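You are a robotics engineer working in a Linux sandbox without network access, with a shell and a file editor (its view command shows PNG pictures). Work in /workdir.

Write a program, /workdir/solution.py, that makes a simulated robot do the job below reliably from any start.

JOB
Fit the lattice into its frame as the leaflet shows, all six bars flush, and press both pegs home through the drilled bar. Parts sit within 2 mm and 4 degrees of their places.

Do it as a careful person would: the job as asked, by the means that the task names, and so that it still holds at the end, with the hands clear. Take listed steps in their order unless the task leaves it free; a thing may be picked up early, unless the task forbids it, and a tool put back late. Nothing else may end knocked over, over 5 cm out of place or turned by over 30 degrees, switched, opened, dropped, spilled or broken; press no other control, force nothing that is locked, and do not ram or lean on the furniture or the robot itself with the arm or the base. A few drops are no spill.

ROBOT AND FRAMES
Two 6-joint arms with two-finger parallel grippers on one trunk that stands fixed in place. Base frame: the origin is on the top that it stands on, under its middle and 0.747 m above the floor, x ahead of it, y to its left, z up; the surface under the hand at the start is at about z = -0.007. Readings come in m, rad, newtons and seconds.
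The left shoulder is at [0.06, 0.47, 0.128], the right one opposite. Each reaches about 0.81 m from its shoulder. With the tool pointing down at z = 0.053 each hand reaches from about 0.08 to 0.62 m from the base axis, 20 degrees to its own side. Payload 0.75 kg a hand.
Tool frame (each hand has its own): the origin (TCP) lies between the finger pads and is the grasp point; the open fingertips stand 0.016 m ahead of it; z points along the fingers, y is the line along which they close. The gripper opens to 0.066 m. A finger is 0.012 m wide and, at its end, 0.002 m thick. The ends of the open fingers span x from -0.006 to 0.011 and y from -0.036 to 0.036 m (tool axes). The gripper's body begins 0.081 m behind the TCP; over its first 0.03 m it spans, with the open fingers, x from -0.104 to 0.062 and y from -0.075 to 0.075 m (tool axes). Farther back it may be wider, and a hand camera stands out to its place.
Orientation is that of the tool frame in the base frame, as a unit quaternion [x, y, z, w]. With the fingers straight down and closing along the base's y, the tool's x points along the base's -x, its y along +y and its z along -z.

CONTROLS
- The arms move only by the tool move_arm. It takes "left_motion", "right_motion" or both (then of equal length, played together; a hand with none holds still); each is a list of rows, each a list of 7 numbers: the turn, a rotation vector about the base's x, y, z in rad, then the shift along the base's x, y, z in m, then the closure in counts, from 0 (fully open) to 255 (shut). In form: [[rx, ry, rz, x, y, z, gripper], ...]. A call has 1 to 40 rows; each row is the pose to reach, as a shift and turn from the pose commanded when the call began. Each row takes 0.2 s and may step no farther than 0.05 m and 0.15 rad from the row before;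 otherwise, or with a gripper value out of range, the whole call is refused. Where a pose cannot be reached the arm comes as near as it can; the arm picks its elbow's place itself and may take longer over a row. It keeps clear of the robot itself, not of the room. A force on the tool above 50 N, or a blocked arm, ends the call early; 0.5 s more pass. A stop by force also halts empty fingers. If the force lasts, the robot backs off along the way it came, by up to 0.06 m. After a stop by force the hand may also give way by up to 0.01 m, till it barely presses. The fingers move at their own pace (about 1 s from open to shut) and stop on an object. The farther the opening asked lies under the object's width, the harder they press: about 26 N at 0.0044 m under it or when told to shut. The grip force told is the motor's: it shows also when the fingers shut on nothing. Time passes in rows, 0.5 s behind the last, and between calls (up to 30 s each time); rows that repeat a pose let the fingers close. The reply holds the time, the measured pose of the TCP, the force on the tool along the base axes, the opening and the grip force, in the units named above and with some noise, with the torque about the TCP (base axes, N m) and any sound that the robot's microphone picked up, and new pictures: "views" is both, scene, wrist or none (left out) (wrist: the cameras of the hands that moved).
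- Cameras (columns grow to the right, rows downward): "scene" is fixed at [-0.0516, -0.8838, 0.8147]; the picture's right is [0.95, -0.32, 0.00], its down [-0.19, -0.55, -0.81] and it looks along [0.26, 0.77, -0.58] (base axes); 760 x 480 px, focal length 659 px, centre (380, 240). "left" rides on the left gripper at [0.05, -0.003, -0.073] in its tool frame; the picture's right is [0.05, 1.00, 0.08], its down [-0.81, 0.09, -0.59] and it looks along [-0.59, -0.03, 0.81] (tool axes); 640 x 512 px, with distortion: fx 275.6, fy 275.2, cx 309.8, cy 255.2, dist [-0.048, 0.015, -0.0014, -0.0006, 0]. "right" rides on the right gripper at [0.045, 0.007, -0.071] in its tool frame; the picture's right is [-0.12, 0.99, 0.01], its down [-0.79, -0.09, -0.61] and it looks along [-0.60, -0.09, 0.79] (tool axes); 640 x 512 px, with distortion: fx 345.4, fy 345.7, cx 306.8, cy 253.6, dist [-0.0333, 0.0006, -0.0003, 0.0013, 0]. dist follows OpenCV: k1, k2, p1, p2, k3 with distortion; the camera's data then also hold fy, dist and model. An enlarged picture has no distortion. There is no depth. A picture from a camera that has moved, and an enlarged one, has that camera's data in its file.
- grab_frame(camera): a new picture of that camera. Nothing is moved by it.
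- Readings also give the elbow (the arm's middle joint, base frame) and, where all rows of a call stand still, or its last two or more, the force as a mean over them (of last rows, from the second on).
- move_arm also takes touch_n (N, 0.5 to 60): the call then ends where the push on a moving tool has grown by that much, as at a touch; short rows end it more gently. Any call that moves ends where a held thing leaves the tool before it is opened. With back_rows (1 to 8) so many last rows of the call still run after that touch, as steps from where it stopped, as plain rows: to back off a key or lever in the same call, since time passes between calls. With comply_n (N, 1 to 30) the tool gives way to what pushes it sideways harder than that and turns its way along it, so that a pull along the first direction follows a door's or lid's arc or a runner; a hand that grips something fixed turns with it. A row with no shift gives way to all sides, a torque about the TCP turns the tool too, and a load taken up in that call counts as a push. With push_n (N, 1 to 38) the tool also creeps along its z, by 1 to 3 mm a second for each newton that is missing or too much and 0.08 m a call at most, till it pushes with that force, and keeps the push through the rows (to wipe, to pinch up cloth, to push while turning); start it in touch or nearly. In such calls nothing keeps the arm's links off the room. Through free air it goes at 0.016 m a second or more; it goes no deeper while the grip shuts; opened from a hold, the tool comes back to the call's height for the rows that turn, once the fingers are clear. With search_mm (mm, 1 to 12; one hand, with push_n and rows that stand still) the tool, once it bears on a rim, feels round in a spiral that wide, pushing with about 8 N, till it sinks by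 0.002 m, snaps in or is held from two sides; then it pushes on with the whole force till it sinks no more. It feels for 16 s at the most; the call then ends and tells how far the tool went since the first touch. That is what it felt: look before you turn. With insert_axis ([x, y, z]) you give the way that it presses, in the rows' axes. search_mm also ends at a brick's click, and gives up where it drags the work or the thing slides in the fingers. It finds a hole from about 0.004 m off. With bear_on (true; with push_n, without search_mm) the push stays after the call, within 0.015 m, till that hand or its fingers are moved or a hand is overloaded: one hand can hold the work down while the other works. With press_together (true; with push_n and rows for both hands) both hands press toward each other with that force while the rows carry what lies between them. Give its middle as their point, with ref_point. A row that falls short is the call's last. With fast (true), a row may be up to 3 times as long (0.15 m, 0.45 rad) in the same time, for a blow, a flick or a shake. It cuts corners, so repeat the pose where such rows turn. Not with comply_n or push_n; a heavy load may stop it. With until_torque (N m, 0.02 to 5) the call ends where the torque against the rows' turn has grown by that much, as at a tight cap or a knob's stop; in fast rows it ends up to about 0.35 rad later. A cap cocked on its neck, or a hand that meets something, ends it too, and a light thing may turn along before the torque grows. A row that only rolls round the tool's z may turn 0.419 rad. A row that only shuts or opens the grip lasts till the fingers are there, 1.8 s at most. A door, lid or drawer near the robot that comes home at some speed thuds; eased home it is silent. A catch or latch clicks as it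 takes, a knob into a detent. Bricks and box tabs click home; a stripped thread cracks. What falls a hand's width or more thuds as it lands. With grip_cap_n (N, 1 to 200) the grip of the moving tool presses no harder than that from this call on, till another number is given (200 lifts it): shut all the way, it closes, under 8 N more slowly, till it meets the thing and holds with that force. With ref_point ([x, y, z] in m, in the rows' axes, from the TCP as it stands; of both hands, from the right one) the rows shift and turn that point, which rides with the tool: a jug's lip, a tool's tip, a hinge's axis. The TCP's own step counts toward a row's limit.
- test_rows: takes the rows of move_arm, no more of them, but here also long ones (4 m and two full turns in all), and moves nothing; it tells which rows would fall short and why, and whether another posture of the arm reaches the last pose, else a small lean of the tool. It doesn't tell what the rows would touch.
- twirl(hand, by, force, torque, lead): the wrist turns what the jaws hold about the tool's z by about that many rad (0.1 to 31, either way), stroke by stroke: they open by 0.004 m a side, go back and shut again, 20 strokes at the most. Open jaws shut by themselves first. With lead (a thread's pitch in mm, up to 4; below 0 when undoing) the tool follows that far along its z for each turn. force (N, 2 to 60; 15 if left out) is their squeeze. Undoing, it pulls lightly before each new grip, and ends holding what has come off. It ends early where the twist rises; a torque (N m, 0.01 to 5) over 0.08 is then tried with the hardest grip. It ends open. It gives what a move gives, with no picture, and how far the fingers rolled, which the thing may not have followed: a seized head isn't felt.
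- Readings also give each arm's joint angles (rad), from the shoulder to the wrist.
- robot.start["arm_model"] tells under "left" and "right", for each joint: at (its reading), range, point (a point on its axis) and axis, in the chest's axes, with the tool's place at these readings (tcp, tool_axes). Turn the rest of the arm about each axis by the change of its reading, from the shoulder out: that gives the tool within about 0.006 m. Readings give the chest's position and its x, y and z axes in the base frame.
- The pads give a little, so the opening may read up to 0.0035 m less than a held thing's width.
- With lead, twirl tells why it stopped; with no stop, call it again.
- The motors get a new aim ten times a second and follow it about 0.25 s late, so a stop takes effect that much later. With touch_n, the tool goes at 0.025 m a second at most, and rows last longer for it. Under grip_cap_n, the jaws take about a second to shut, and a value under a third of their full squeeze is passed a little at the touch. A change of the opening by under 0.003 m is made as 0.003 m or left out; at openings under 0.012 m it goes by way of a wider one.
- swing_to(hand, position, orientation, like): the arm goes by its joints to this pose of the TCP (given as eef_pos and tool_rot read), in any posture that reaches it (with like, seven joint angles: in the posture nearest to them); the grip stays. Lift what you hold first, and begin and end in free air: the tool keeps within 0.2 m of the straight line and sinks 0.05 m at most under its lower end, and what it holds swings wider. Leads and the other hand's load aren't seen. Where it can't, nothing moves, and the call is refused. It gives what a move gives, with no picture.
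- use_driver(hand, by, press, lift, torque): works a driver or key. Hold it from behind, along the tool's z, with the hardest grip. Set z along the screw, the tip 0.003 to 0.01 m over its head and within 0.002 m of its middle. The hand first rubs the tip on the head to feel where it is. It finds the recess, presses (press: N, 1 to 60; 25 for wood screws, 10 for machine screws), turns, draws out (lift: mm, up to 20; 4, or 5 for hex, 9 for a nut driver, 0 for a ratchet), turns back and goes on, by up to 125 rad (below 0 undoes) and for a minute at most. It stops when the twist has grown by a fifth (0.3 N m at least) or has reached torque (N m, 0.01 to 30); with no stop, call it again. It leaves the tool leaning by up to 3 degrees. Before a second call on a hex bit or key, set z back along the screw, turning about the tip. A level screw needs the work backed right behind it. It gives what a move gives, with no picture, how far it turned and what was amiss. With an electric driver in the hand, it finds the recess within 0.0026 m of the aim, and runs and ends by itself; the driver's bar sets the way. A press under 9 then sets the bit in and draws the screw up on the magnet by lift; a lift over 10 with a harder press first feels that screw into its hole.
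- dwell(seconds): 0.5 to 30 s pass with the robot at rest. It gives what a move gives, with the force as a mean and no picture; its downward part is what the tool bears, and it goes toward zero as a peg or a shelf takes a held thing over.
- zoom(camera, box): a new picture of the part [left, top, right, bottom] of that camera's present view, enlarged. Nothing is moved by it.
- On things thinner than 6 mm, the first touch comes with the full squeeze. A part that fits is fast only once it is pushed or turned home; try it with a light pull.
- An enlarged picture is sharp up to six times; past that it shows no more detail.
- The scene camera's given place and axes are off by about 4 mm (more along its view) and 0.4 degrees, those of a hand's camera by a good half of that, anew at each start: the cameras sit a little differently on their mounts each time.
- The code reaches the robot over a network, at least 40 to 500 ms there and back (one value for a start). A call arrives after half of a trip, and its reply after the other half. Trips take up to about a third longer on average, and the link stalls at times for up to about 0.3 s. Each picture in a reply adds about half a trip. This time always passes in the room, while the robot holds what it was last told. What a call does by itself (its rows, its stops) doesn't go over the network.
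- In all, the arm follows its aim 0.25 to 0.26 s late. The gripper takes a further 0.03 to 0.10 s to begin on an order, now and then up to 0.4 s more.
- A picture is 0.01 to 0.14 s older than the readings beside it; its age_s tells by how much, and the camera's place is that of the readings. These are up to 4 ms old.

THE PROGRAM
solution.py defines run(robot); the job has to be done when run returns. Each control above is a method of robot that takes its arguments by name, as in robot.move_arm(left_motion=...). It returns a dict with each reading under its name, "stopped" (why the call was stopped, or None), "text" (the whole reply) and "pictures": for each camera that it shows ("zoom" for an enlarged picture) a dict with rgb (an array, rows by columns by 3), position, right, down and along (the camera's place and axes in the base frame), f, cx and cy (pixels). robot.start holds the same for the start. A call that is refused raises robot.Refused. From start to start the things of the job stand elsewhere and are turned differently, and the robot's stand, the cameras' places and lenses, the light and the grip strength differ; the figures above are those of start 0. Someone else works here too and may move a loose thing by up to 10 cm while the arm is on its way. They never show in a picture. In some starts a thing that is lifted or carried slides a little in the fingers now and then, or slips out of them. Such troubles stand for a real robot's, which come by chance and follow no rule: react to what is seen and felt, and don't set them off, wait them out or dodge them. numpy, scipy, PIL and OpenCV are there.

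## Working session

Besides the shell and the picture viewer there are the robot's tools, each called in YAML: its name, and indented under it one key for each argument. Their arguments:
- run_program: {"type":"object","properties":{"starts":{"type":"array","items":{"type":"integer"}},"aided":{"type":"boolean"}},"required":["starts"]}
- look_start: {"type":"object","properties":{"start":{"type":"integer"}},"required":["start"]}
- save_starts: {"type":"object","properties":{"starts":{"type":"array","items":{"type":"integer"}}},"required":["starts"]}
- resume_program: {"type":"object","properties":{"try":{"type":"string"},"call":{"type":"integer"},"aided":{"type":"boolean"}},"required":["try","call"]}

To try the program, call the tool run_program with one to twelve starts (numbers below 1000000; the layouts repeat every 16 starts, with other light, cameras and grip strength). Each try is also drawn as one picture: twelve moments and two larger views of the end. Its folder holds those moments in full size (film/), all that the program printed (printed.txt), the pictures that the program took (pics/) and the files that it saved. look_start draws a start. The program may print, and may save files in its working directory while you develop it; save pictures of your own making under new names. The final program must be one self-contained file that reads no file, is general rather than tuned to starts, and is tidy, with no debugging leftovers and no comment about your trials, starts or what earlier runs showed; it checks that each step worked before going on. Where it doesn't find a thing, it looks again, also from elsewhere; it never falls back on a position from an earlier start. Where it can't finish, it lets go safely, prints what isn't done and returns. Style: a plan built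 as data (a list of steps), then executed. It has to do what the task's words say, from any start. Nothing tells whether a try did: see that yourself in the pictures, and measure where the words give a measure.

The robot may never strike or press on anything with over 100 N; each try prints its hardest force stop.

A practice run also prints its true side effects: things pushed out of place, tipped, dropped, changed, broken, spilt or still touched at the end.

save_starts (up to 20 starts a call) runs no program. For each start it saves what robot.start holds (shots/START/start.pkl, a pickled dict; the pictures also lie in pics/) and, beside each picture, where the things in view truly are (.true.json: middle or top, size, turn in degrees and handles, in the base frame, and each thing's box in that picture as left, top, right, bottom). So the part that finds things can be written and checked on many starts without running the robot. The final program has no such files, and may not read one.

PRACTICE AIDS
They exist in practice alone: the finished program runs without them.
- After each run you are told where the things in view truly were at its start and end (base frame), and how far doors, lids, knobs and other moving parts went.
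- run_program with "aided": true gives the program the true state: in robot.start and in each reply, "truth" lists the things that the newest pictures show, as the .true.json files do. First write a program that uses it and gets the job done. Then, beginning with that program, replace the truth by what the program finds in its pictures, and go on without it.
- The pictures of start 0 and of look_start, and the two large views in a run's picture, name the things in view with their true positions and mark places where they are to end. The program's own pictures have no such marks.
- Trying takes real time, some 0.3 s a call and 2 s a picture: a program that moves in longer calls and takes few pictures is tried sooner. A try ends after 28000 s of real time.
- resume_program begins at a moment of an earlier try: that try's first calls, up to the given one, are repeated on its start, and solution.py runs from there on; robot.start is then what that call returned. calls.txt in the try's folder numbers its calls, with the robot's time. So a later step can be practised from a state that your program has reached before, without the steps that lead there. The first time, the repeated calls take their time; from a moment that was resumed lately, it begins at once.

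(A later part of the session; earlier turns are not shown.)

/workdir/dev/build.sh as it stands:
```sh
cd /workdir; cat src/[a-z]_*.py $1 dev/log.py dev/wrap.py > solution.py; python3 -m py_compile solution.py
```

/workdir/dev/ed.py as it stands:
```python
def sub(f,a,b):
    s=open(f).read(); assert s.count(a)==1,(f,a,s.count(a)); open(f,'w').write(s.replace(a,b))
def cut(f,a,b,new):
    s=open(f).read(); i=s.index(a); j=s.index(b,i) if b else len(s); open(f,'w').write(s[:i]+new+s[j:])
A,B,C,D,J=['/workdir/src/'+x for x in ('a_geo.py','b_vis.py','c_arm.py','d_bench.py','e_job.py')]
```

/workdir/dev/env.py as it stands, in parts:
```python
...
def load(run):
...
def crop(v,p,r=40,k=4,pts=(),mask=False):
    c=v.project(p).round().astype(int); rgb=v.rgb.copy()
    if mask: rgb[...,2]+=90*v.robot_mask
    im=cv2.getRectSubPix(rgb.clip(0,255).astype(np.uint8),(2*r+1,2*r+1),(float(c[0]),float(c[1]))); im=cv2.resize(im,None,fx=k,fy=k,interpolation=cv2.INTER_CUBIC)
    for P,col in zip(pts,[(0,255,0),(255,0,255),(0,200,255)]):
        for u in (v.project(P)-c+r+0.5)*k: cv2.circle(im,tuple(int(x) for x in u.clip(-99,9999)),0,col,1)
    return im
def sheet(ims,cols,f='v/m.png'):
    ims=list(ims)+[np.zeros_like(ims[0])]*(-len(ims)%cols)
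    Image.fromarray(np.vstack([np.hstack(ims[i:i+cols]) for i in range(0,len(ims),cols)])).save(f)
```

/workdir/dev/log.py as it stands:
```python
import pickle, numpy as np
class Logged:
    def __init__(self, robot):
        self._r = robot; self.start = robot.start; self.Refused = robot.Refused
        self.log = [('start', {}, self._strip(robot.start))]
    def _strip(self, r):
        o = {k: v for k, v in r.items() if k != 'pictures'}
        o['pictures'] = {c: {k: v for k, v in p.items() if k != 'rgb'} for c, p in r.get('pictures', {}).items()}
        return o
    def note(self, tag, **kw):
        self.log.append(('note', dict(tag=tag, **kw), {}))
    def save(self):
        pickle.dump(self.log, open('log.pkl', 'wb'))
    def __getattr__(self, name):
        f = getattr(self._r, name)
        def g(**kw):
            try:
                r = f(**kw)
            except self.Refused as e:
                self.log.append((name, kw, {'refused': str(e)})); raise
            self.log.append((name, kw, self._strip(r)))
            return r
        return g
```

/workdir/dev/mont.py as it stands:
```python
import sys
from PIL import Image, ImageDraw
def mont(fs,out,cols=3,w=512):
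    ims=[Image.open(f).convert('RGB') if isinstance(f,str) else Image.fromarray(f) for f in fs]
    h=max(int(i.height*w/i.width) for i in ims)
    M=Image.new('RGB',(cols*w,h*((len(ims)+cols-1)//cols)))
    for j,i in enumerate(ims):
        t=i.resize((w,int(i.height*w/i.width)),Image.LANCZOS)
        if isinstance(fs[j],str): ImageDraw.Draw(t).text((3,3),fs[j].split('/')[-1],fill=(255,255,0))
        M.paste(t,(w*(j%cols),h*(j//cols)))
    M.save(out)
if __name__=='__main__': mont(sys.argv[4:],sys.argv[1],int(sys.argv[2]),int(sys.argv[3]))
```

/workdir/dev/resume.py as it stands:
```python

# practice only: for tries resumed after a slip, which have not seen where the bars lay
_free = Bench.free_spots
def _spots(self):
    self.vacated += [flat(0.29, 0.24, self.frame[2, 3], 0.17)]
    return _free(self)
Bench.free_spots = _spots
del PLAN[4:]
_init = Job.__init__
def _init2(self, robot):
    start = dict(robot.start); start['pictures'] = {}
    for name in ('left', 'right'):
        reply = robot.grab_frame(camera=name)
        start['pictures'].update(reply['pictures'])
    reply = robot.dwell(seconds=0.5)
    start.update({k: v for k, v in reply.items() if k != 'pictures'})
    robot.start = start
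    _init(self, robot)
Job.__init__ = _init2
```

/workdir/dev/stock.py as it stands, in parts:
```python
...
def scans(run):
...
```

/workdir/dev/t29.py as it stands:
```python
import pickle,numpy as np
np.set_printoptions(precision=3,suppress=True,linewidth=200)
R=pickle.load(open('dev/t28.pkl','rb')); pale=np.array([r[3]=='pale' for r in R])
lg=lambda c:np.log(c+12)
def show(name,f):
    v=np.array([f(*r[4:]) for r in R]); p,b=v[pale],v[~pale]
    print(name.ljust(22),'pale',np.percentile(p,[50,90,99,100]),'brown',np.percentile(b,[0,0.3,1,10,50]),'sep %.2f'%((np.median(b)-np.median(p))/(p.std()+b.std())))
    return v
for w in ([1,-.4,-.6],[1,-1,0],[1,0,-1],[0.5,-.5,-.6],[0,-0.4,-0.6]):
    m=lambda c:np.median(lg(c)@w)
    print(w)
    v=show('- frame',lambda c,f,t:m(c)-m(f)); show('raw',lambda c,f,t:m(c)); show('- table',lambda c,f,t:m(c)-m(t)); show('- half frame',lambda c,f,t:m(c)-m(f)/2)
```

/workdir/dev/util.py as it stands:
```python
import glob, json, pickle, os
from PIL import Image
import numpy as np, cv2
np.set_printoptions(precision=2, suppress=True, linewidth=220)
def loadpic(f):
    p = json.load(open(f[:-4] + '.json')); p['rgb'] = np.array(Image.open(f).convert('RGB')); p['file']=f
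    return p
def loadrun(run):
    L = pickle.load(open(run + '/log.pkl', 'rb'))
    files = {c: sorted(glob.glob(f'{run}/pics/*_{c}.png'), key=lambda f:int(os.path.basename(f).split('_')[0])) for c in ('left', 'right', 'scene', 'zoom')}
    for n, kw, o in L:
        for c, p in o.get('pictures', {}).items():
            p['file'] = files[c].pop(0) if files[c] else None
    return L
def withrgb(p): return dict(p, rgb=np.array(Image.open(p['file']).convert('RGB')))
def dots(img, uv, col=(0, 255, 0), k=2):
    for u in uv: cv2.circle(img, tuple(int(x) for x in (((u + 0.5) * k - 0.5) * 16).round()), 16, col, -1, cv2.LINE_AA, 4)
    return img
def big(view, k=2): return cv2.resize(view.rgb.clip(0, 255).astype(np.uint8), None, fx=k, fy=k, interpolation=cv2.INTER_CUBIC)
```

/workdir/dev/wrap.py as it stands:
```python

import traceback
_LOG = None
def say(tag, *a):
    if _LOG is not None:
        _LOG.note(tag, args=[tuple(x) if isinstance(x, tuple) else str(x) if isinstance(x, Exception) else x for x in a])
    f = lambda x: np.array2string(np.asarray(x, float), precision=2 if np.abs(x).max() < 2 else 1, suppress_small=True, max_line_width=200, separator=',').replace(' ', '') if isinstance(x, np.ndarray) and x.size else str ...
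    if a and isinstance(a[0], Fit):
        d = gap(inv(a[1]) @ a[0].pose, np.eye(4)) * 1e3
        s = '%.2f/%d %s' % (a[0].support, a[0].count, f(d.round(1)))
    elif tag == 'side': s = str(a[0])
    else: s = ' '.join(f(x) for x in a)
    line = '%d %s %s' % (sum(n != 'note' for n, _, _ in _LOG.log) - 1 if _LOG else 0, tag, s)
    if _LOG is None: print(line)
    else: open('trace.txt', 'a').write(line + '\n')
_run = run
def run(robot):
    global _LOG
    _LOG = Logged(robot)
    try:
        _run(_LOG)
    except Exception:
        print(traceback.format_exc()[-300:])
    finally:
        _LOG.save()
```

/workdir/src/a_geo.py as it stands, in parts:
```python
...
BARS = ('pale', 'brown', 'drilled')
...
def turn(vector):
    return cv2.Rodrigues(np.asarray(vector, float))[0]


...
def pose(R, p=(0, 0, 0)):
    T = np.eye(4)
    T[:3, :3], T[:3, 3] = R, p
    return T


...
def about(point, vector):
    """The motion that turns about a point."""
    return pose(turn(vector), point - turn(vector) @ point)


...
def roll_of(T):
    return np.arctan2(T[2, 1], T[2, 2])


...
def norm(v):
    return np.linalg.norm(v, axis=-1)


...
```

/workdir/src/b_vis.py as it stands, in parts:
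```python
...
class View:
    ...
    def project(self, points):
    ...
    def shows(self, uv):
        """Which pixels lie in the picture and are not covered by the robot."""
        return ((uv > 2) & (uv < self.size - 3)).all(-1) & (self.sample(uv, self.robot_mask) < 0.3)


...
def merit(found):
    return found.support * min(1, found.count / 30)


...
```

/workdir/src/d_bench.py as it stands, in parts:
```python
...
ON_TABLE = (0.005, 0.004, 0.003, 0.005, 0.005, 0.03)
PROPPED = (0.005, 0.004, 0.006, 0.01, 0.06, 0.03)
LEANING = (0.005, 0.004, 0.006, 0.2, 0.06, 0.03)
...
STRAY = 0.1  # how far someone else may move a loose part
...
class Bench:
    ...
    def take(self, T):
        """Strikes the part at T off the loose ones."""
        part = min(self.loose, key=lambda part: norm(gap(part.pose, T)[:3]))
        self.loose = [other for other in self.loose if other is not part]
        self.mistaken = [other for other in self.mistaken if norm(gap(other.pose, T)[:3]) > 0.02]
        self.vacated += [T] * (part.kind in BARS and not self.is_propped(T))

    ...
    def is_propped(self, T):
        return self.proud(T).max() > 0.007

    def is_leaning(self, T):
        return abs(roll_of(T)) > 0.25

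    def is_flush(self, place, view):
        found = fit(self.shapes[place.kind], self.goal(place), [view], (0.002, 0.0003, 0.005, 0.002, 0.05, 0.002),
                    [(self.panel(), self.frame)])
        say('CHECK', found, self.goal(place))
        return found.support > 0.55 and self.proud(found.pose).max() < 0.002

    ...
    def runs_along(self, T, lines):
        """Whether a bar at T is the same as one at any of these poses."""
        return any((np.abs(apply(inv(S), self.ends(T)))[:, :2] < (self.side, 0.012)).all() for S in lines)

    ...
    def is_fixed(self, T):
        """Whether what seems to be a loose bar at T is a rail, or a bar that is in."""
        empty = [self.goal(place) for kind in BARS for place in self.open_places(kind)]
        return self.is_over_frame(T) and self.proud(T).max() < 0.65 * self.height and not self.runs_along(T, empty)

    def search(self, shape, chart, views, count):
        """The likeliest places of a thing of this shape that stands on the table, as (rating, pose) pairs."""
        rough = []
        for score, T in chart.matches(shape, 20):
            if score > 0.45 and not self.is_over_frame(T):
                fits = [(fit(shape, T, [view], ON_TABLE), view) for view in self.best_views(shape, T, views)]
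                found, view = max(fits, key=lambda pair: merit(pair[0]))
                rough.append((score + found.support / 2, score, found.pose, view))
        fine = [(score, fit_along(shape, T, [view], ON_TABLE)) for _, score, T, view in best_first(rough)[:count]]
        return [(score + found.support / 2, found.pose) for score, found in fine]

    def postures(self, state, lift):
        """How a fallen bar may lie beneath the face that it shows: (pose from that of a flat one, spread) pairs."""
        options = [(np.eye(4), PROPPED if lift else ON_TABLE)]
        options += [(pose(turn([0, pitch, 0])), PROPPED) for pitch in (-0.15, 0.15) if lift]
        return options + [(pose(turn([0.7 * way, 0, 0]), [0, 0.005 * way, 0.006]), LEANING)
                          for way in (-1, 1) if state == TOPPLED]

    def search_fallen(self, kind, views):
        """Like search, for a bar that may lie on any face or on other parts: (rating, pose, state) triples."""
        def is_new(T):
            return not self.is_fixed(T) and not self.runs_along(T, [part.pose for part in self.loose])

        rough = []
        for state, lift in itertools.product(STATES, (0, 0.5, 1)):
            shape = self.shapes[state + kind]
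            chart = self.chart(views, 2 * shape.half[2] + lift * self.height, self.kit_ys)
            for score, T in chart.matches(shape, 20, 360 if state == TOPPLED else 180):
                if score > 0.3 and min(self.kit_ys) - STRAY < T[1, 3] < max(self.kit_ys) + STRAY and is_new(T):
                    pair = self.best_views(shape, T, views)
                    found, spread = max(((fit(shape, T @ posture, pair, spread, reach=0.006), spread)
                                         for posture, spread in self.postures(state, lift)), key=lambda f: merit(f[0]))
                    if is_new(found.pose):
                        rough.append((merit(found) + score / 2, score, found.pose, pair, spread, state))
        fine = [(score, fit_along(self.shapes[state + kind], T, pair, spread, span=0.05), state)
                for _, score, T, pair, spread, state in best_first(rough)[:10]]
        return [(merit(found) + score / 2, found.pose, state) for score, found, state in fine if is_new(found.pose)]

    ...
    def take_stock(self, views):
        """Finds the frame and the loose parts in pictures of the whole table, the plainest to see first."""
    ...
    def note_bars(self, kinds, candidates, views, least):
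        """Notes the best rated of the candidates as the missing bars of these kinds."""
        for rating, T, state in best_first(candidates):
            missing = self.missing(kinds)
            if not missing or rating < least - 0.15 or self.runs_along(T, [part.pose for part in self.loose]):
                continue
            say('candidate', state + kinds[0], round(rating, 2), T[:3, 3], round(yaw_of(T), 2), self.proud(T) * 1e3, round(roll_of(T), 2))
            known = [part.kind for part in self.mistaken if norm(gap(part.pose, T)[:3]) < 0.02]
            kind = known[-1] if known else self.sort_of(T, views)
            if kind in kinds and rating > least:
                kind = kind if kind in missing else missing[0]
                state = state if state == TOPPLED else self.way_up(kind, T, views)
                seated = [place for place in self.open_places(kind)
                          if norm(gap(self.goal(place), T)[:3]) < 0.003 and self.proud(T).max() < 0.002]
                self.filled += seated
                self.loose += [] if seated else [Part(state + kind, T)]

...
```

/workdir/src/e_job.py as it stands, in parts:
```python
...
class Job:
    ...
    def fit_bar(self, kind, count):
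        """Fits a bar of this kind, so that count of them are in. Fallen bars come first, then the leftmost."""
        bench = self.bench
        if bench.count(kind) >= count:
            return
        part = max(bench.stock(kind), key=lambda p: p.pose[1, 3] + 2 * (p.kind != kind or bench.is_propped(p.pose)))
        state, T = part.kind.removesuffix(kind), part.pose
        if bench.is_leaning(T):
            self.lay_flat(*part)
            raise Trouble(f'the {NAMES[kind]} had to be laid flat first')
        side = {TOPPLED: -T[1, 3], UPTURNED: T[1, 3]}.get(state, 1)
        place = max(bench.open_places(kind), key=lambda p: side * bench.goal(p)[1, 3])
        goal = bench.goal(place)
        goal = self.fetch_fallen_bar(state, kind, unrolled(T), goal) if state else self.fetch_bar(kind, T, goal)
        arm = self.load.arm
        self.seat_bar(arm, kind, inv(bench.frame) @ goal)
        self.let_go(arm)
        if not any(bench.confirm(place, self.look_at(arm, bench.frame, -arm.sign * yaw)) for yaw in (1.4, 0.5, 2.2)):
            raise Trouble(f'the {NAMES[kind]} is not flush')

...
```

```bash
cd /workdir && cat runs/043_start40961/trace.txt | cut -c1-150
```

```text
13 sightings [0.84,0.79,0.82,0.87,0.84,0.87,0.84]
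23 sightings [0.89,0.82,0.86,0.81,0.78,0.81,0.84]
23 side 0.2455
23 holes [0.05,1.06]
23 refound 0.86/1214 [0.,0.1,0.1,-1.6,-1.,-1.2]
23 candidate pale 1.21 [0.21,-0.25,-0.] 0.16 [0.71,0.75] 0.0
23 way pale [0.92,0.59]
23 candidate pale 0.96 [0.44,0.41,-0.] 0.15 [-1.37,-0.82] -0.01
23 holes 1.06
23 candidate brown 1.27 [0.29,-0.32,-0.] -0.2 [-1.02,-1.18] 0.0
23 holes 0.14
23 way brown [0.9,0.53]
23 candidate brown 1.26 [0.44,0.41,-0.] 0.15 [-1.67,-0.93] -0.0
23 holes 1.05
23 way drilled [0.78,0.62]
23 candidate brown 1.21 [0.23,-0.19,-0.] 0.12 [-1.3,-1.09] -0.0
23 holes 0.01
23 way brown [0.83,0.46]
23 candidate pale 1.21 [0.25,0.06,-0.] -0.09 [-0.,0.1] 0.0
23 way pale [0.88,0.57]
23 candidate pale 1.11 [0.25,0.06,-0.] -0.09 [0.,0.1] 0.01
23 way pale [0.88,0.57]
23 candidate block 1.23 [0.41,0.34,-0.] [0.93,1.]
23 candidate block 0.99 [0.42,-0.53,-0.] [0.11,0.38]
23 candidate block 0.91 [0.24,0.72,-0.01] [0.,0.]
23 plan pale left 0.14 0.0 [-5.3,-5.4]
25 bar 0.96/236 [0.4,-0.4,0.5,-1.5,0.9,1.7]
25 TROUBLE the pale bar is not where it was
36 refound 0.90/1567 [-0.7,0.2,0.3,-0.3,3.9,1.]
36 candidate pale 1.18 [0.21,-0.25,-0.] 0.16 [-0.05,0.37] 0.0
36 way pale [0.94,0.61]
36 candidate brown 1.33 [0.29,-0.32,-0.] -0.2 [-1.18,-1.42] -0.0
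36 holes 0.01
36 way brown [0.96,0.55]
36 candidate brown 1.24 [0.44,0.41,-0.01] 0.15 [-4.4,-4.6] 0.0
36 holes 0.95
36 way drilled [0.95,0.6]
36 candidate brown 1.22 [0.23,-0.19,-0.] 0.12 [-1.41,-1.13] 0.0
36 holes 0.0
36 way brown [0.88,0.51]
36 candidate toppled pale 0.95 [0.29,0.15,0.] -3.06 [4.1,5.8] 0.22
36 candidate toppled pale 0.92 [0.29,0.15,-0.] -3.06 [-2.2,0.5] 0.42
36 candidate pale 0.87 [0.29,0.15,-0.] 0.08 [0.08,-0.31] 0.0
36 candidate toppled pale 0.85 [0.29,0.16,0.01] -3.07 [6.2,7.1] 0.0
36 candidate pale 0.92 [0.29,0.15,0.] 0.08 [1.47,1.27] 0.0
36 candidate block 1.22 [0.41,0.33,-0.01] [1.,1.]
36 candidate block 0.93 [0.43,-0.51,-0.01] [0.15,0.22]
36 candidate block 0.79 [0.41,-0.62,-0.] [0.,0.]
48 refound 0.92/2090 [0.6,0.1,0.5,-0.6,0.6,0.2]
48 candidate pale 1.22 [0.21,-0.25,-0.] 0.16 [0.81,0.6] 0.0
48 way pale [0.91,0.57]
48 candidate brown 1.26 [0.29,-0.32,-0.] -0.21 [-1.52,-1.42] 0.0
48 holes 0.04
48 way brown [0.92,0.51]
48 candidate brown 1.25 [0.23,-0.19,-0.] 0.12 [-0.78,-0.74] 0.0
48 holes 0.0
48 way brown [0.93,0.5]
48 candidate brown 1.19 [0.44,0.4,-0.01] 0.15 [-4.4,-4.5] 0.0
48 holes 0.54
48 way drilled [0.89,0.57]
48 candidate toppled pale 1.0 [0.29,0.16,0.] -3.06 [4.7,4.2] -0.03
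48 candidate toppled pale 0.99 [0.29,0.16,0.] -3.06 [4.6,3.8] -0.0
48 candidate pale 0.89 [0.29,0.15,-0.] 0.08 [-0.21,-0.34] 0.0
48 candidate toppled pale 0.88 [0.29,0.16,0.] -3.06 [4.7,4.3] -0.03
48 candidate pale 0.85 [0.13,-0.03,0.02] 1.44 [-10.3,47.4] 0.02
48 candidate pale 0.91 [0.29,0.15,0.] 0.08 [1.03,1.05] 0.0
48 candidate block 1.19 [0.41,0.34,-0.01] [1.,0.96]
48 candidate block 1.01 [0.41,-0.56,0.] [0.04,0.25]
48 candidate block 0.9 [0.41,-0.58,-0.] [0.22,0.19]
48 plan pale right 0.27 0.0 [9.2,-5.3]
49 bar 0.99/228 [0.1,0.8,-0.5,-0.1,0.5,-0.5]
50 bar 0.97/177 [0.1,0.2,1.,0.3,1.,0.6]
50 shifted -0.09
50 room [37.6,39.]
52 grasp [-0.3,1.4,-0.3,-3.1,1.4,5.8]
53 width 14.7
55 held 0.91/160 [0.1,-0.1,-0.2,0.1,-3.,-6.6]
55 frame 0.89/187 [-0.6,-0.1,-0.8,1.,-0.4,0.5]
57 over 1 [0.4,0.97] [1.,0.6,-0.4,-7.4,3.,3.3]
58 over 1 [-0.62,-1.13] [-0.2,-0.6,-1.6,-15.4,11.4,-0.]
59 over 1 [0.5,-0.9] [-0.1,0.1,-0.6,-11.6,11.3,-4.2]
60 over 1 [0.89,1.03] [0.7,1.,0.6,-7.4,9.3,1.6]
61 held 0.98/173 [-0.,0.2,0.5,0.2,-9.1,9.1]
61 ends [11.9,12.]
63 held 0.89/157 [0.,-0.,-0.,0.2,-2.2,0.1]
63 frame 0.92/198 [0.7,-3.5,0.2,-1.6,-1.8,3.1]
65 over -1 [-0.21,-0.64] [-0.2,-0.4,2.1,0.4,0.9,-1.7]
66 over -1 [0.16,-0.19] [-0.05,0.02,1.77,0.42,0.96,-1.42]
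68 held 0.94/160 [-0.1,0.,0.1,0.1,1.8,-1.1]
68 ends [0.63,0.17]
72 frame 0.83/591 [0.7,4.7,-0.9,-0.8,0.5,10.2]
72 CHECK 0.78/116 [0.1,0.,-0.9,0.,-3.2,-0.]
72 TROUBLE no loose pale bar is seen
84 refound 0.92/2487 [0.5,-0.2,1.2,0.2,2.7,-1.4]
84 candidate pale 1.25 [0.29,0.17,-0.] 0.08 [-0.02,-0.51] -0.0
84 way pale [0.97,0.7]
84 candidate brown 1.29 [0.29,-0.32,-0.] -0.21 [-0.75,-0.85] 0.0
84 holes 0.04
84 way brown [0.92,0.52]
84 candidate brown 1.24 [0.44,0.41,-0.] 0.15 [-3.1,-2.4] -0.0
84 holes 1.11
84 way drilled [0.98,0.67]
84 candidate brown 1.22 [0.23,-0.19,-0.] 0.12 [-1.57,-1.59] 0.0
84 holes 0.01
84 way brown [0.89,0.5]
84 candidate block 1.18 [0.41,0.33,-0.] [0.96,1.]
84 candidate block 0.95 [0.42,-0.53,-0.01] [0.15,0.15]
84 candidate block 0.92 [0.24,0.72,-0.01] [0.,0.]
84 plan pale left 0.61 8.0 [4.3,-4.6]
86 bar 1.00/234 [0.7,-1.1,0.9,-0.2,1.3,2.1]
87 bar 1.00/201 [0.9,0.7,0.6,1.,1.7,1.1]
87 shifted -0.08
87 room [30.4,45.8]
89 grasp [0.3,-0.6,-0.3,-4.2,-3.5,-1.9]
90 width 14.7
92 held 0.97/184 [0.2,-0.7,0.2,0.1,4.8,-2.5]
92 frame 0.94/145 [1.4,-1.3,-0.5,-1.4,-0.1,2.6]
94 over -1 [0.37,-0.24] [-0.,0.2,0.4,-6.2,7.9,-3.3]
95 over -1 [-0.7,1.05] [0.,0.1,-0.5,-4.3,5.7,6.6]
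96 over -1 [-0.47,0.71] [0.7,0.,-0.8,-4.3,1.8,4.3]
97 over -1 [1.15,1.36] [-0.7,1.3,-2.3,3.,9.2,1.1]
98 held 0.95/181 [-0.,0.,0.1,0.1,-1.6,1.4]
98 ends [0.83,0.8]
102 frame 0.89/654 [-4.3,4.5,0.1,0.9,1.,-3.8]
102 CHECK 0.82/147 [0.,0.,0.1,0.1,-0.3,-0.1]
103 DONE 
```

View /workdir/runs/043_start40961/film.png

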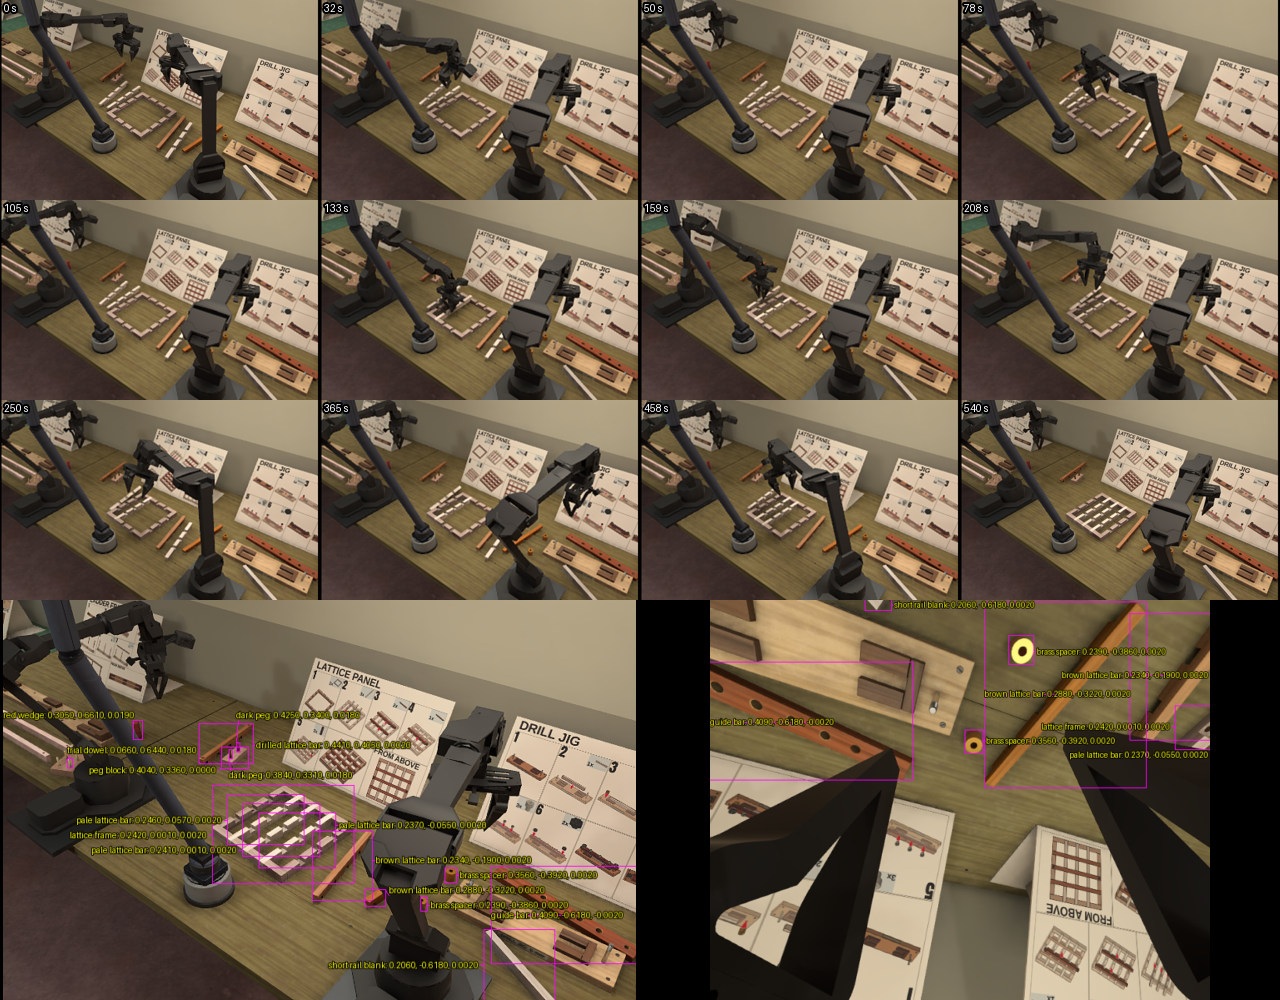

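```bash
cd /workdir && cat dev/stock.py; ls runs/043_start40961 runs/043_start40961/pics | head -80; python3 - <<'EOF'
import pickle
L = pickle.load(open('/workdir/runs/043_start40961/log.pkl','rb')) if False else None
EOF
```

```text
"""Replays every whole-table look of the given runs and compares the stock with the truth."""
from env import *
import env
from multiprocessing import Pool
def scans(run):
    job,V=load(run); k=0; marks=[]; known={}; out=[]
    for n,kw,o in job.log[1:]:
        k+=n!='note'
        if n=='note' and kw['tag']=='refound': marks.append((k,kw['args'][1]))
    calls=[o for n,kw,o in job.log if n!='note']
    for k,F in marks:
        W=[v for v in V if v.call<=k]
        W=W[-10:] if len(W)>18 else W[:5]+W[9:14]
        things=[]
        for v in W:
            t=calls[v.call].get('truth') or []; t=t if isinstance(t,list) else t['things']
            for x in t:
                if 'lattice bar' in x['name'] and not any(norm(np.subtract(x['centre'],y['centre']))<0.004 and x['name']==y['name'] for y in things): things.append(x)
        b=Bench.__new__(Bench); L=job.L; b.side=L; b.height=HEIGHT*L; b.shapes={q:make_shape(q,L) for q in NAMES}
        b.filled,b.loose,b.block,b.vacated,b.mistaken=[],[],[],[],[]; b.frame=F; b.kit_ys=[x['centre'][1] for v in V[:18] for x in (lambda t:t if isinstance(t,list) else t['things'])(calls[v.call]['truth']) if 'lattice bar' in x['name']]
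        env.say=lambda *a:None; b.cast=Bench(job.FT,L,V[2:9]+V[11:18]).cast
        loose=[]
        for x in things:
            kind=x['name'].split()[0]
            p=[p for p in b.open_places(kind) if norm(b.goal(p)[:3,3]-x['centre'])<0.012 and abs(x['centre'][2]-F[2,3])<0.008]
            b.filled+=p; loose+=[] if p else [(kind,x)]
        out.append((k,b,W,loose))
    return out
def one(run):
    lines=[]
    for k,b,W,loose in scans(run):
        notes=[]; env.say=lambda *a:notes.append(a)
        t=time.process_time()
        try: b.take_stock(W)
        except Trouble as e: lines.append(f'{run[5:]} {k} {e}'); continue
        t=time.process_time()-t
        hit=lambda p,kind,x: kind in p.kind and norm(p.pose[:3,3]-x['centre'])<0.015 and (x['tilt']>45)==p.kind.startswith(TOPPLED)
        miss=[(kind,x['centre'],x['tilt'],[(a[1],float(a[2])) for a in notes if a[0]=='candidate' and norm((a[3]-x['centre'])[:2])<0.04][:4]) for kind,x in loose if not any(hit(p,kind,x) for p in b.loose)]
        false=[(p.kind,p.pose[:3,3].round(3).tolist()) for p in b.loose if p.kind!='peg' and not any(hit(p,*l) for l in loose)]
        lines.append(f'{run[5:]} {k} {t:.0f}s '+(f'MISS {miss} FALSE {false}' if miss or false else 'ok'))
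    return lines
if __name__=='__main__':
    R=sum(Pool(2).map(one,sorted(sum([glob.glob('runs/'+a) for a in sys.argv[1:]],[])),1),[])
    print(sum(r.endswith('ok') for r in R),'of',len(R)); print('\n'.join(r for r in R if not r.endswith('ok')))
runs/043_start40961:
calls.txt
film
film.png
log.pkl
pics
printed.txt
solution.py
trace.txt

runs/043_start40961/pics:
071_left.json
071_left.png
072_right.json
072_right.png
076_left.json
076_left.png
077_left.json
077_left.png
079_left.json
079_left.png
080_left.json
080_left.png
081_left.json
081_left.png
082_left.json
082_left.png
084_left.json
084_left.png
085_left.json
085_left.png
086_left.json
086_left.png
089_right.json
089_right.png
090_right.json
090_right.png
092_right.json
092_right.png
093_right.json
093_right.png
094_right.json
094_right.png
095_right.json
095_right.png
097_right.json
097_right.png
098_right.json
098_right.png
099_right.json
099_right.png
103_left.json
103_left.png
104_left.json
104_left.png
105_left.json
105_left.png
106_left.json
106_left.png
107_left.json
107_left.png
109_left.json
109_left.png
111_right.json
111_right.png
112_right.json
112_right.png
113_right.json
113_right.png
114_right.json
114_right.png
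115_right.json
115_right.png
118_left.json
118_left.png
119_left.json
119_left.png
120_left.json
120_left.png
121_left.json
```

```bash
cd /workdir && ls -t dev | head -30; cat dev/show.py
```

```text
resume.py
final_039.py
src_039
t32.py
margins.py
t31.py
stock.py
t30.py
t29.py
t28.pkl
t28.py
short.py
final_037.py
src_037
drop3.py
src_034
drop2.py
t27.py
t25.py
stock.out
t26.pkl
t26.py
drop.py
src_031
final.py
t24.py
t22.py
t23.py
rel.py
src_029
from env import *
job,V=load(sys.argv[1]); L=job.L; calls=[int(x) for x in sys.argv[4:]]; ims=[]; kind='pale'
SH={k:make_shape(k,L) for k in ('frame','pale','brown','drilled','block','peg')}
for v in V:
    items=[]
    for n in v.notes:
        t=n['tag']
        if t in('bar','held','CHECK'): items.append((SH[kind],n['args'][0][0]))
        if t.lower() in('frame','block','peg') and isinstance(n['args'][0],tuple): items.append((SH[t.lower()],n['args'][0][0]))
        if t=='plan': kind=n['args'][0] if n['args'][0] in SH else 'peg'
    if v.call in calls:
        Image.fromarray(overlay(v,items,2)).save(f'v/a{v.call}.png'); ims.append(f'v/a{v.call}.png')
os.system(f'python3 dev/mont.py v/m.png {sys.argv[2]} {sys.argv[3]} '+' '.join(ims))
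```

```bash
cd /workdir && cat dev/env.py; echo ------; cat dev/t32.py; echo -----; cat dev/t31.py
```

```text
import sys,time,glob; sys.path.insert(0,'/workdir/dev')
exec(''.join(open(f).read() for f in sorted(glob.glob('/workdir/src/[a-z]_*.py'))+['/workdir/dev/log.py','/workdir/dev/wrap.py']))
from util import *; from mont import mont; from lay import layout
class Fake: pass
def load(run):
    Lg=loadrun(run); r=Fake(); r.start=dict(Lg[0][2]); r.start['pictures']={c:withrgb(p) for c,p in r.start['pictures'].items()}
    job=Job(r); arms=job.arms; V=[]; k=0
    for n,kw,o in Lg[1:]:
        if n=='note' and kw['tag']=='side':
            for a,(b,m) in zip(arms,kw['args'][1]): a.bias,a.mount=b,m
            job.L,job.FT=kw['args'][0],kw['args'][2]
    for n,kw,o in Lg[1:]:
        k+=n!='note'
        if n=='note' and V: V[-1].notes.append(kw)
        for a in arms:
            if a.name in o.get('pictures',{}):
                o=dict(o,pictures={a.name:withrgb(o['pictures'][a.name])}); a.note(o); V.append(a.view); a.view.call=k; a.view.tool=a.tool; a.view.notes=[]
    job.log=Lg
    return job,V
def loadcal(s,n='009'):
    job,V=load(f'runs/{n}_start{s}'); FT,L,c=pickle.load(open(f'runs/{n}_start{s}/cal.pkl','rb'))
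    for a,(b,m) in zip(job.arms,c): a.bias,a.mount=b,m
    for v in V: v.pose=v.arm.camera(v.joints)[0]
    return job,V,FT,L
def overlay(v,items,k=2):
    im=big(v,k)
    for (sh,T),col in zip(items,[(0,255,0),(255,0,255),(0,200,255),(255,255,0)]*5): dots(im,v.project(sh.edges(T,v)[0]).clip(-999,2000),col,k)
    return im
def fakebench(L):
    b=Bench.__new__(Bench); b.side=L; b.height=HEIGHT*L; b.shapes={k:make_shape(k,L) for k in ('frame','pale','brown','drilled','block','peg')}
    b.filled=[Place(k,l) for k in('pale','brown','drilled') for l in LINES[k]]; b.loose,b.block,b.vacated=[],[],[]
    return b
def crop(v,p,r=40,k=4,pts=(),mask=False):
    c=v.project(p).round().astype(int); rgb=v.rgb.copy()
    if mask: rgb[...,2]+=90*v.robot_mask
    im=cv2.getRectSubPix(rgb.clip(0,255).astype(np.uint8),(2*r+1,2*r+1),(float(c[0]),float(c[1]))); im=cv2.resize(im,None,fx=k,fy=k,interpolation=cv2.INTER_CUBIC)
    for P,col in zip(pts,[(0,255,0),(255,0,255),(0,200,255)]):
        for u in (v.project(P)-c+r+0.5)*k: cv2.circle(im,tuple(int(x) for x in u.clip(-99,9999)),0,col,1)
    return im
def sheet(ims,cols,f='v/m.png'):
    ims=list(ims)+[np.zeros_like(ims[0])]*(-len(ims)%cols)
    Image.fromarray(np.vstack([np.hstack(ims[i:i+cols]) for i in range(0,len(ims),cols)])).save(f)
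------
from env import *
rng=np.random.default_rng(0); wrong=[]; right=0
for run in ('029_start44','030_start63','031_start64','028_start35'):
    job,V=load('runs/'+run); b=fakebench(job.L)
    W=[(v,n) for v in V for n in v.notes if n['tag']=='frame']
    for (v,n),filled in [(x,b.filled) for x in W[-6:]]+[(W[0],[])]*3:
        b2=fakebench(job.L); b2.filled=filled; panel=b2.panel(); F=n['args'][0][0]
        for _ in range(6):
            a=rng.random()*6.3; d=0.012+0.08*rng.random(); G=F@flat(d*np.cos(a),d*np.sin(a),0,rng.normal()*0.05)
            f=fit(panel,G,[v],(0.004,0.004,0.003,0.004,0.004,0.02),[(panel,G)],reach=0.008)
            if norm(gap(f.pose,F)[:3])>0.004: wrong.append(merit(f))
            else: right+=1
print(right,len(wrong),np.percentile(wrong,[50,75,90,95,99,100]),[(t,round(np.mean(np.array(wrong)>t),3)) for t in (.5,.55,.58,.62)])
-----
exec(open('dev/t29.py').read().split('for w in')[0])
w=[.85,-.5,-.5]; m=lambda c:np.median(lg(c)@w)
v=show('mix',lambda c,f,t:m(c)-m(f)/2-m(t)/2)
for i in np.argsort(np.where(pale,9,v))[:6].tolist()+np.argsort(np.where(pale,-v,9))[:4].tolist(): r=R[i]; print(r[:4],round(v[i],3),np.median(r[4],0).round())
```

```bash
cd /workdir && cat dev/util.py | head -40; python3 - <<'EOF'
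import sys; sys.path.insert(0,'/workdir/dev')
from ed import *
sub('/workdir/dev/env.py',"r.start['pictures']={c:withrgb(p) for c,p in r.start['pictures'].items()}\n","""P=dict(r.start['pictures'])
    for n,kw,o in Lg[1:3]:
        if n=='grab_frame': P.update(o['pictures']); o['pictures']={}
    if Lg[1][0]=='grab_frame': r.start.update(Lg[3][2])
    r.start['pictures']={c:withrgb(p) for c,p in P.items()}
""")
EOF
cat > dev/t33.py <<'EOF'
from env import *
job,V=load('runs/043_start40961')
calls=[o for n,kw,o in job.log if n!='note']
seen=set()
for v in V:
    t=calls[v.call].get('truth') or []; t=t if isinstance(t,list) else t['things']
    for x in t:
        if 'pale' in x['name'] or 'frame' in x['name']:
            s=str({k:x[k] for k in x if k not in('box','boxes','pictures')})
            if s not in seen and v.call<90: seen.add(s); print(v.call,s[:260])
W=[v for v in V if v.call<49 and v.arm.name=='left' and v.shows(v.project(np.array([[0.29,0.16,0.005]])))[0]]
W=sorted(W,key=lambda v:norm(v.pose[:3,3]-[0.29,0.16,0]))[:6]
print([v.call for v in W])
sheet([crop(v,np.array([0.29,0.16,0.005]),130,2) for v in W],3)
EOF
python3 dev/t33.py
```

```text
import glob, json, pickle, os
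from PIL import Image
import numpy as np, cv2
np.set_printoptions(precision=2, suppress=True, linewidth=220)
def loadpic(f):
    p = json.load(open(f[:-4] + '.json')); p['rgb'] = np.array(Image.open(f).convert('RGB')); p['file']=f
    return p
def loadrun(run):
    L = pickle.load(open(run + '/log.pkl', 'rb'))
    files = {c: sorted(glob.glob(f'{run}/pics/*_{c}.png'), key=lambda f:int(os.path.basename(f).split('_')[0])) for c in ('left', 'right', 'scene', 'zoom')}
    for n, kw, o in L:
        for c, p in o.get('pictures', {}).items():
            p['file'] = files[c].pop(0) if files[c] else None
    return L
def withrgb(p): return dict(p, rgb=np.array(Image.open(p['file']).convert('RGB')))
def dots(img, uv, col=(0, 255, 0), k=2):
    for u in uv: cv2.circle(img, tuple(int(x) for x in (((u + 0.5) * k - 0.5) * 16).round()), 16, col, -1, cv2.LINE_AA, 4)
    return img
def big(view, k=2): return cv2.resize(view.rgb.clip(0, 255).astype(np.uint8), None, fx=k, fy=k, interpolation=cv2.INTER_CUBIC)
5 {'name': 'lattice frame', 'centre': [0.246, 0.002, 0.002], 'size': [0.244, 0.244, 0.024], 'yaw': -95.0, 'tilt': 0, 'foot_top_z': [-0.01, 0.014]}
5 {'name': 'pale lattice bar', 'centre': [0.289, 0.155, 0.004], 'size': [0.244, 0.016, 0.024], 'yaw': 5.0, 'tilt': 34, 'foot_top_z': [-0.01, 0.018]}
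5 {'name': 'pale lattice bar', 'centre': [0.251, 0.058, 0.002], 'size': [0.244, 0.016, 0.024], 'yaw': -5.0, 'tilt': 0, 'foot_top_z': [-0.01, 0.014]}
5 {'name': 'pale lattice bar', 'centre': [0.214, -0.246, 0.002], 'size': [0.244, 0.016, 0.024], 'yaw': -171.0, 'tilt': 0, 'foot_top_z': [-0.01, 0.014]}
55 {'name': 'pale lattice bar', 'centre': [0.243, -0.003, 0.069], 'size': [0.244, 0.016, 0.024], 'yaw': 174.0, 'tilt': 0, 'foot_top_z': [0.056, 0.081]}
61 {'name': 'lattice frame', 'centre': [0.25, 0.003, 0.002], 'size': [0.244, 0.244, 0.024], 'yaw': -95.0, 'tilt': 0, 'foot_top_z': [-0.01, 0.014]}
61 {'name': 'pale lattice bar', 'centre': [0.289, 0.155, 0.004], 'size': [0.244, 0.016, 0.024], 'yaw': 5.0, 'tilt': 32, 'foot_top_z': [-0.01, 0.018]}
61 {'name': 'pale lattice bar', 'centre': [0.254, 0.059, 0.002], 'size': [0.244, 0.016, 0.024], 'yaw': -5.0, 'tilt': 0, 'foot_top_z': [-0.01, 0.014]}
61 {'name': 'pale lattice bar', 'centre': [0.251, 0.007, 0.014], 'size': [0.244, 0.016, 0.024], 'yaw': 175.0, 'tilt': 2, 'foot_top_z': [0.002, 0.026]}
63 {'name': 'pale lattice bar', 'centre': [0.248, 0.003, 0.064], 'size': [0.244, 0.016, 0.024], 'yaw': 175.0, 'tilt': 1, 'foot_top_z': [0.052, 0.077]}
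68 {'name': 'lattice frame', 'centre': [0.246, 0.005, 0.002], 'size': [0.244, 0.244, 0.024], 'yaw': -94.0, 'tilt': 0, 'foot_top_z': [-0.01, 0.014]}
68 {'name': 'pale lattice bar', 'centre': [0.288, 0.165, 0.002], 'size': [0.244, 0.016, 0.024], 'yaw': 5.0, 'tilt': 0, 'foot_top_z': [-0.01, 0.014]}
68 {'name': 'pale lattice bar', 'centre': [0.25, 0.06, 0.002], 'size': [0.244, 0.016, 0.024], 'yaw': -4.0, 'tilt': 0, 'foot_top_z': [-0.01, 0.014]}
68 {'name': 'pale lattice bar', 'centre': [0.246, 0.005, 0.002], 'size': [0.244, 0.016, 0.024], 'yaw': 176.0, 'tilt': 1, 'foot_top_z': [-0.01, 0.014]}
72 {'name': 'lattice frame', 'centre': [0.246, 0.004, 0.002], 'size': [0.244, 0.244, 0.024], 'yaw': -94.0, 'tilt': 0, 'foot_top_z': [-0.01, 0.014]}
72 {'name': 'pale lattice bar', 'centre': [0.245, 0.004, 0.002], 'size': [0.244, 0.016, 0.024], 'yaw': 176.0, 'tilt': 0, 'foot_top_z': [-0.01, 0.014]}
[25, 12, 30, 42, 9, 29]
```

View /workdir/v/m.png

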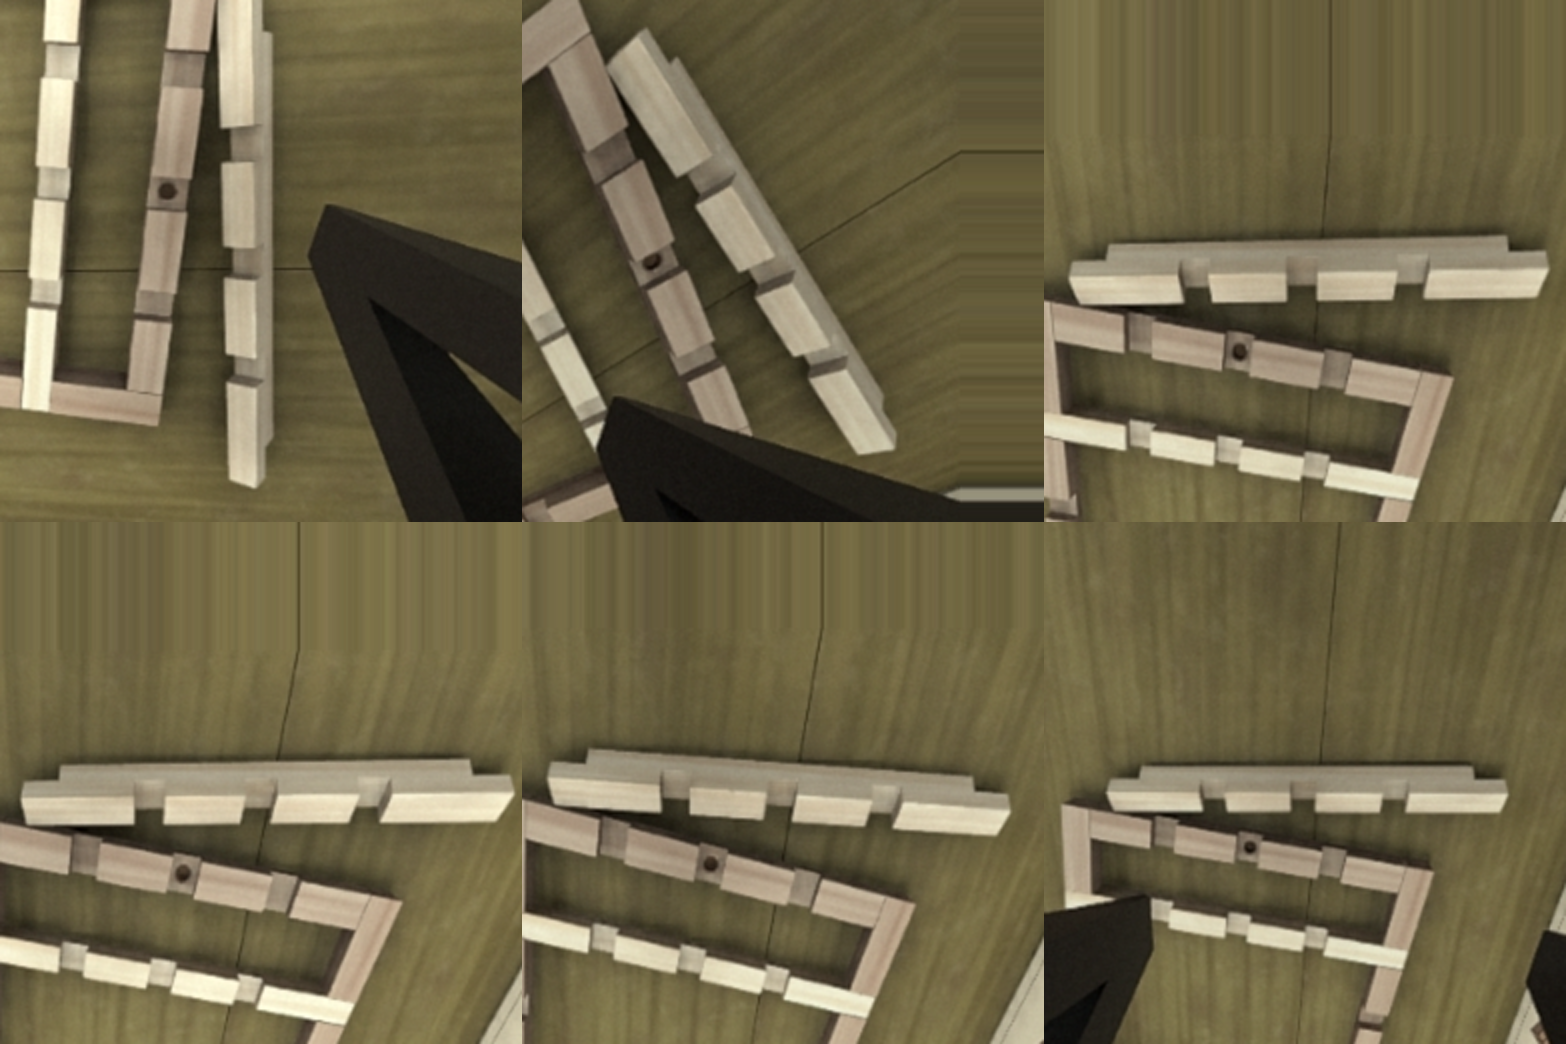

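```bash
cd /workdir && python3 - <<'EOF'
import sys; sys.path.insert(0,'/workdir/dev')
from ed import *
cut(D,"    def postures(self, state, lift):","    def search_fallen(",'''    def postures(self, shape, lift):
        """How a fallen bar may lie beneath the face that it shows: (pose from that of a flat one, spread) pairs."""
        options = [(np.eye(4), PROPPED if lift else ON_TABLE)]
        options += [(pose(turn([0, pitch, 0])), PROPPED) for pitch in (-0.15, 0.15) if lift]
        return options + [(about(shape.half * [0, 0, 1], [roll, 0, 0]), LEANING) for roll in (-0.55, 0.55) if not lift]

''')
sub(D,"self.postures(state, lift)","self.postures(shape, lift)")
sub(D,'''        def is_new(T):
            return not self.is_fixed(T) and not self.runs_along(T, [part.pose for part in self.loose])

''','')
sub(D,"    def search(self, shape, chart, views, count):",'''    def is_new(self, T):
        return not self.is_fixed(T) and not self.runs_along(T, [part.pose for part in self.loose])

    def search(self, shape, chart, views, count):''')
sub(D,"+ STRAY and is_new(T):","+ STRAY and self.is_new(T):")
sub(D,"                    if is_new(found.pose):","                    if self.is_new(found.pose):")
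sub(D,"        return [(merit(found) + score / 2, found.pose, state) for score, found, state in fine if is_new(found.pose)]","        return [(merit(found) + score / 2, found.pose, state) for score, found, state in fine]")
sub(D,"or self.runs_along(T, [part.pose for part in self.loose]):\n                continue","or not self.is_new(T):\n                continue")
EOF
cat dev/ed.py; grep -n "postures" -A6 src/d_bench.py | head -40
cat > dev/t34.py <<'EOF'
from stock import *
_say=env.say
for k,b,W,loose in scans('runs/043_start40961')[:3]:
    env.say=lambda *a: _say(*a) if a[0] in('candidate','way') and 'pale' in a[1] else None
    t=time.process_time(); b.take_stock(W); print(k,time.process_time()-t,[(p.kind,p.pose[:3,3].round(3).tolist(),round(roll_of(p.pose),2)) for p in b.loose if 'pale' in p.kind])
EOF
python3 dev/t34.py
```

```text
def sub(f,a,b):
    s=open(f).read(); assert s.count(a)==1,(f,a,s.count(a)); open(f,'w').write(s.replace(a,b))
def cut(f,a,b,new):
    s=open(f).read(); i=s.index(a); j=s.index(b,i) if b else len(s); open(f,'w').write(s[:i]+new+s[j:])
A,B,C,D,J=['/workdir/src/'+x for x in ('a_geo.py','b_vis.py','c_arm.py','d_bench.py','e_job.py')]
211:    def postures(self, shape, lift):
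212-        """How a fallen bar may lie beneath the face that it shows: (pose from that of a flat one, spread) pairs."""
213-        options = [(np.eye(4), PROPPED if lift else ON_TABLE)]
214-        options += [(pose(turn([0, pitch, 0])), PROPPED) for pitch in (-0.15, 0.15) if lift]
215-        return options + [(about(shape.half * [0, 0, 1], [roll, 0, 0]), LEANING) for roll in (-0.55, 0.55) if not lift]
216-
217-    def search_fallen(self, kind, views):
--
227:                                         for posture, spread in self.postures(shape, lift)), key=lambda f: merit(f[0]))
228-                    if self.is_new(found.pose):
229-                        rough.append((merit(found) + score / 2, score, found.pose, pair, spread, state))
230-        fine = [(score, fit_along(self.shapes[state + kind], T, pair, spread, span=0.05), state)
231-                for _, score, T, pair, spread, state in best_first(rough)[:10]]
232-        return [(merit(found) + score / 2, found.pose, state) for score, found, state in fine]
233-
0 candidate pale 1.21 [0.21,-0.25,-0.] 0.16 [0.5,0.54] 0.0
0 way pale [0.92,0.6]
0 candidate pale 0.96 [0.44,0.41,-0.] 0.15 [-1.59,-1.03] -0.01
0 candidate pale 1.24 [0.29,0.16,0.] 0.07 [3.1,2.] 0.56
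0 way pale [0.93,0.59]
23 29.893046022000004 [('pale', [0.214, -0.247, -0.001], np.float64(0.0)), ('pale', [0.29, 0.156, 0.001], np.float64(0.56))]
0 candidate pale 1.18 [0.21,-0.25,-0.] 0.16 [0.,0.42] 0.0
0 way pale [0.94,0.6]
0 candidate pale 1.23 [0.29,0.16,0.] 0.08 [1.72,1.38] 0.56
0 way pale [0.93,0.58]
36 29.430925732 [('pale', [0.214, -0.247, -0.001], np.float64(0.0)), ('pale', [0.29, 0.156, 0.0], np.float64(0.56))]
0 candidate pale 1.22 [0.21,-0.25,-0.] 0.16 [0.86,0.64] 0.0
0 way pale [0.91,0.57]
0 candidate pale 1.22 [0.29,0.16,0.] 0.07 [3.8,2.1] 0.56
0 way pale [0.92,0.6]
48 28.943247842000005 [('pale', [0.214, -0.247, -0.0], np.float64(0.0)), ('pale', [0.29, 0.156, 0.002], np.float64(0.56))]
```

```bash
cd /workdir && python3 - <<'EOF'
import sys; sys.path.insert(0,'/workdir/dev')
from ed import *
sub(D,"        self.vacated += [T] * (part.kind in BARS and not self.is_propped(T))","        self.vacated += [T] * self.stands(part.kind, T)")
sub(D,"    def is_flush(self, place, view):",'''    def stands(self, kind, T):
        """Whether this is a bar that stands upright on the table."""
        return kind in BARS and not self.is_propped(T) and not self.is_leaning(T)

    def is_flush(self, place, view):''')
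sub(J,"p.pose[1, 3] + 2 * (p.kind != kind or bench.is_propped(p.pose)))","p.pose[1, 3] - 2 * bench.stands(*p))")
EOF
sh dev/build.sh dev/resume.py
```

```text
(no output)
```

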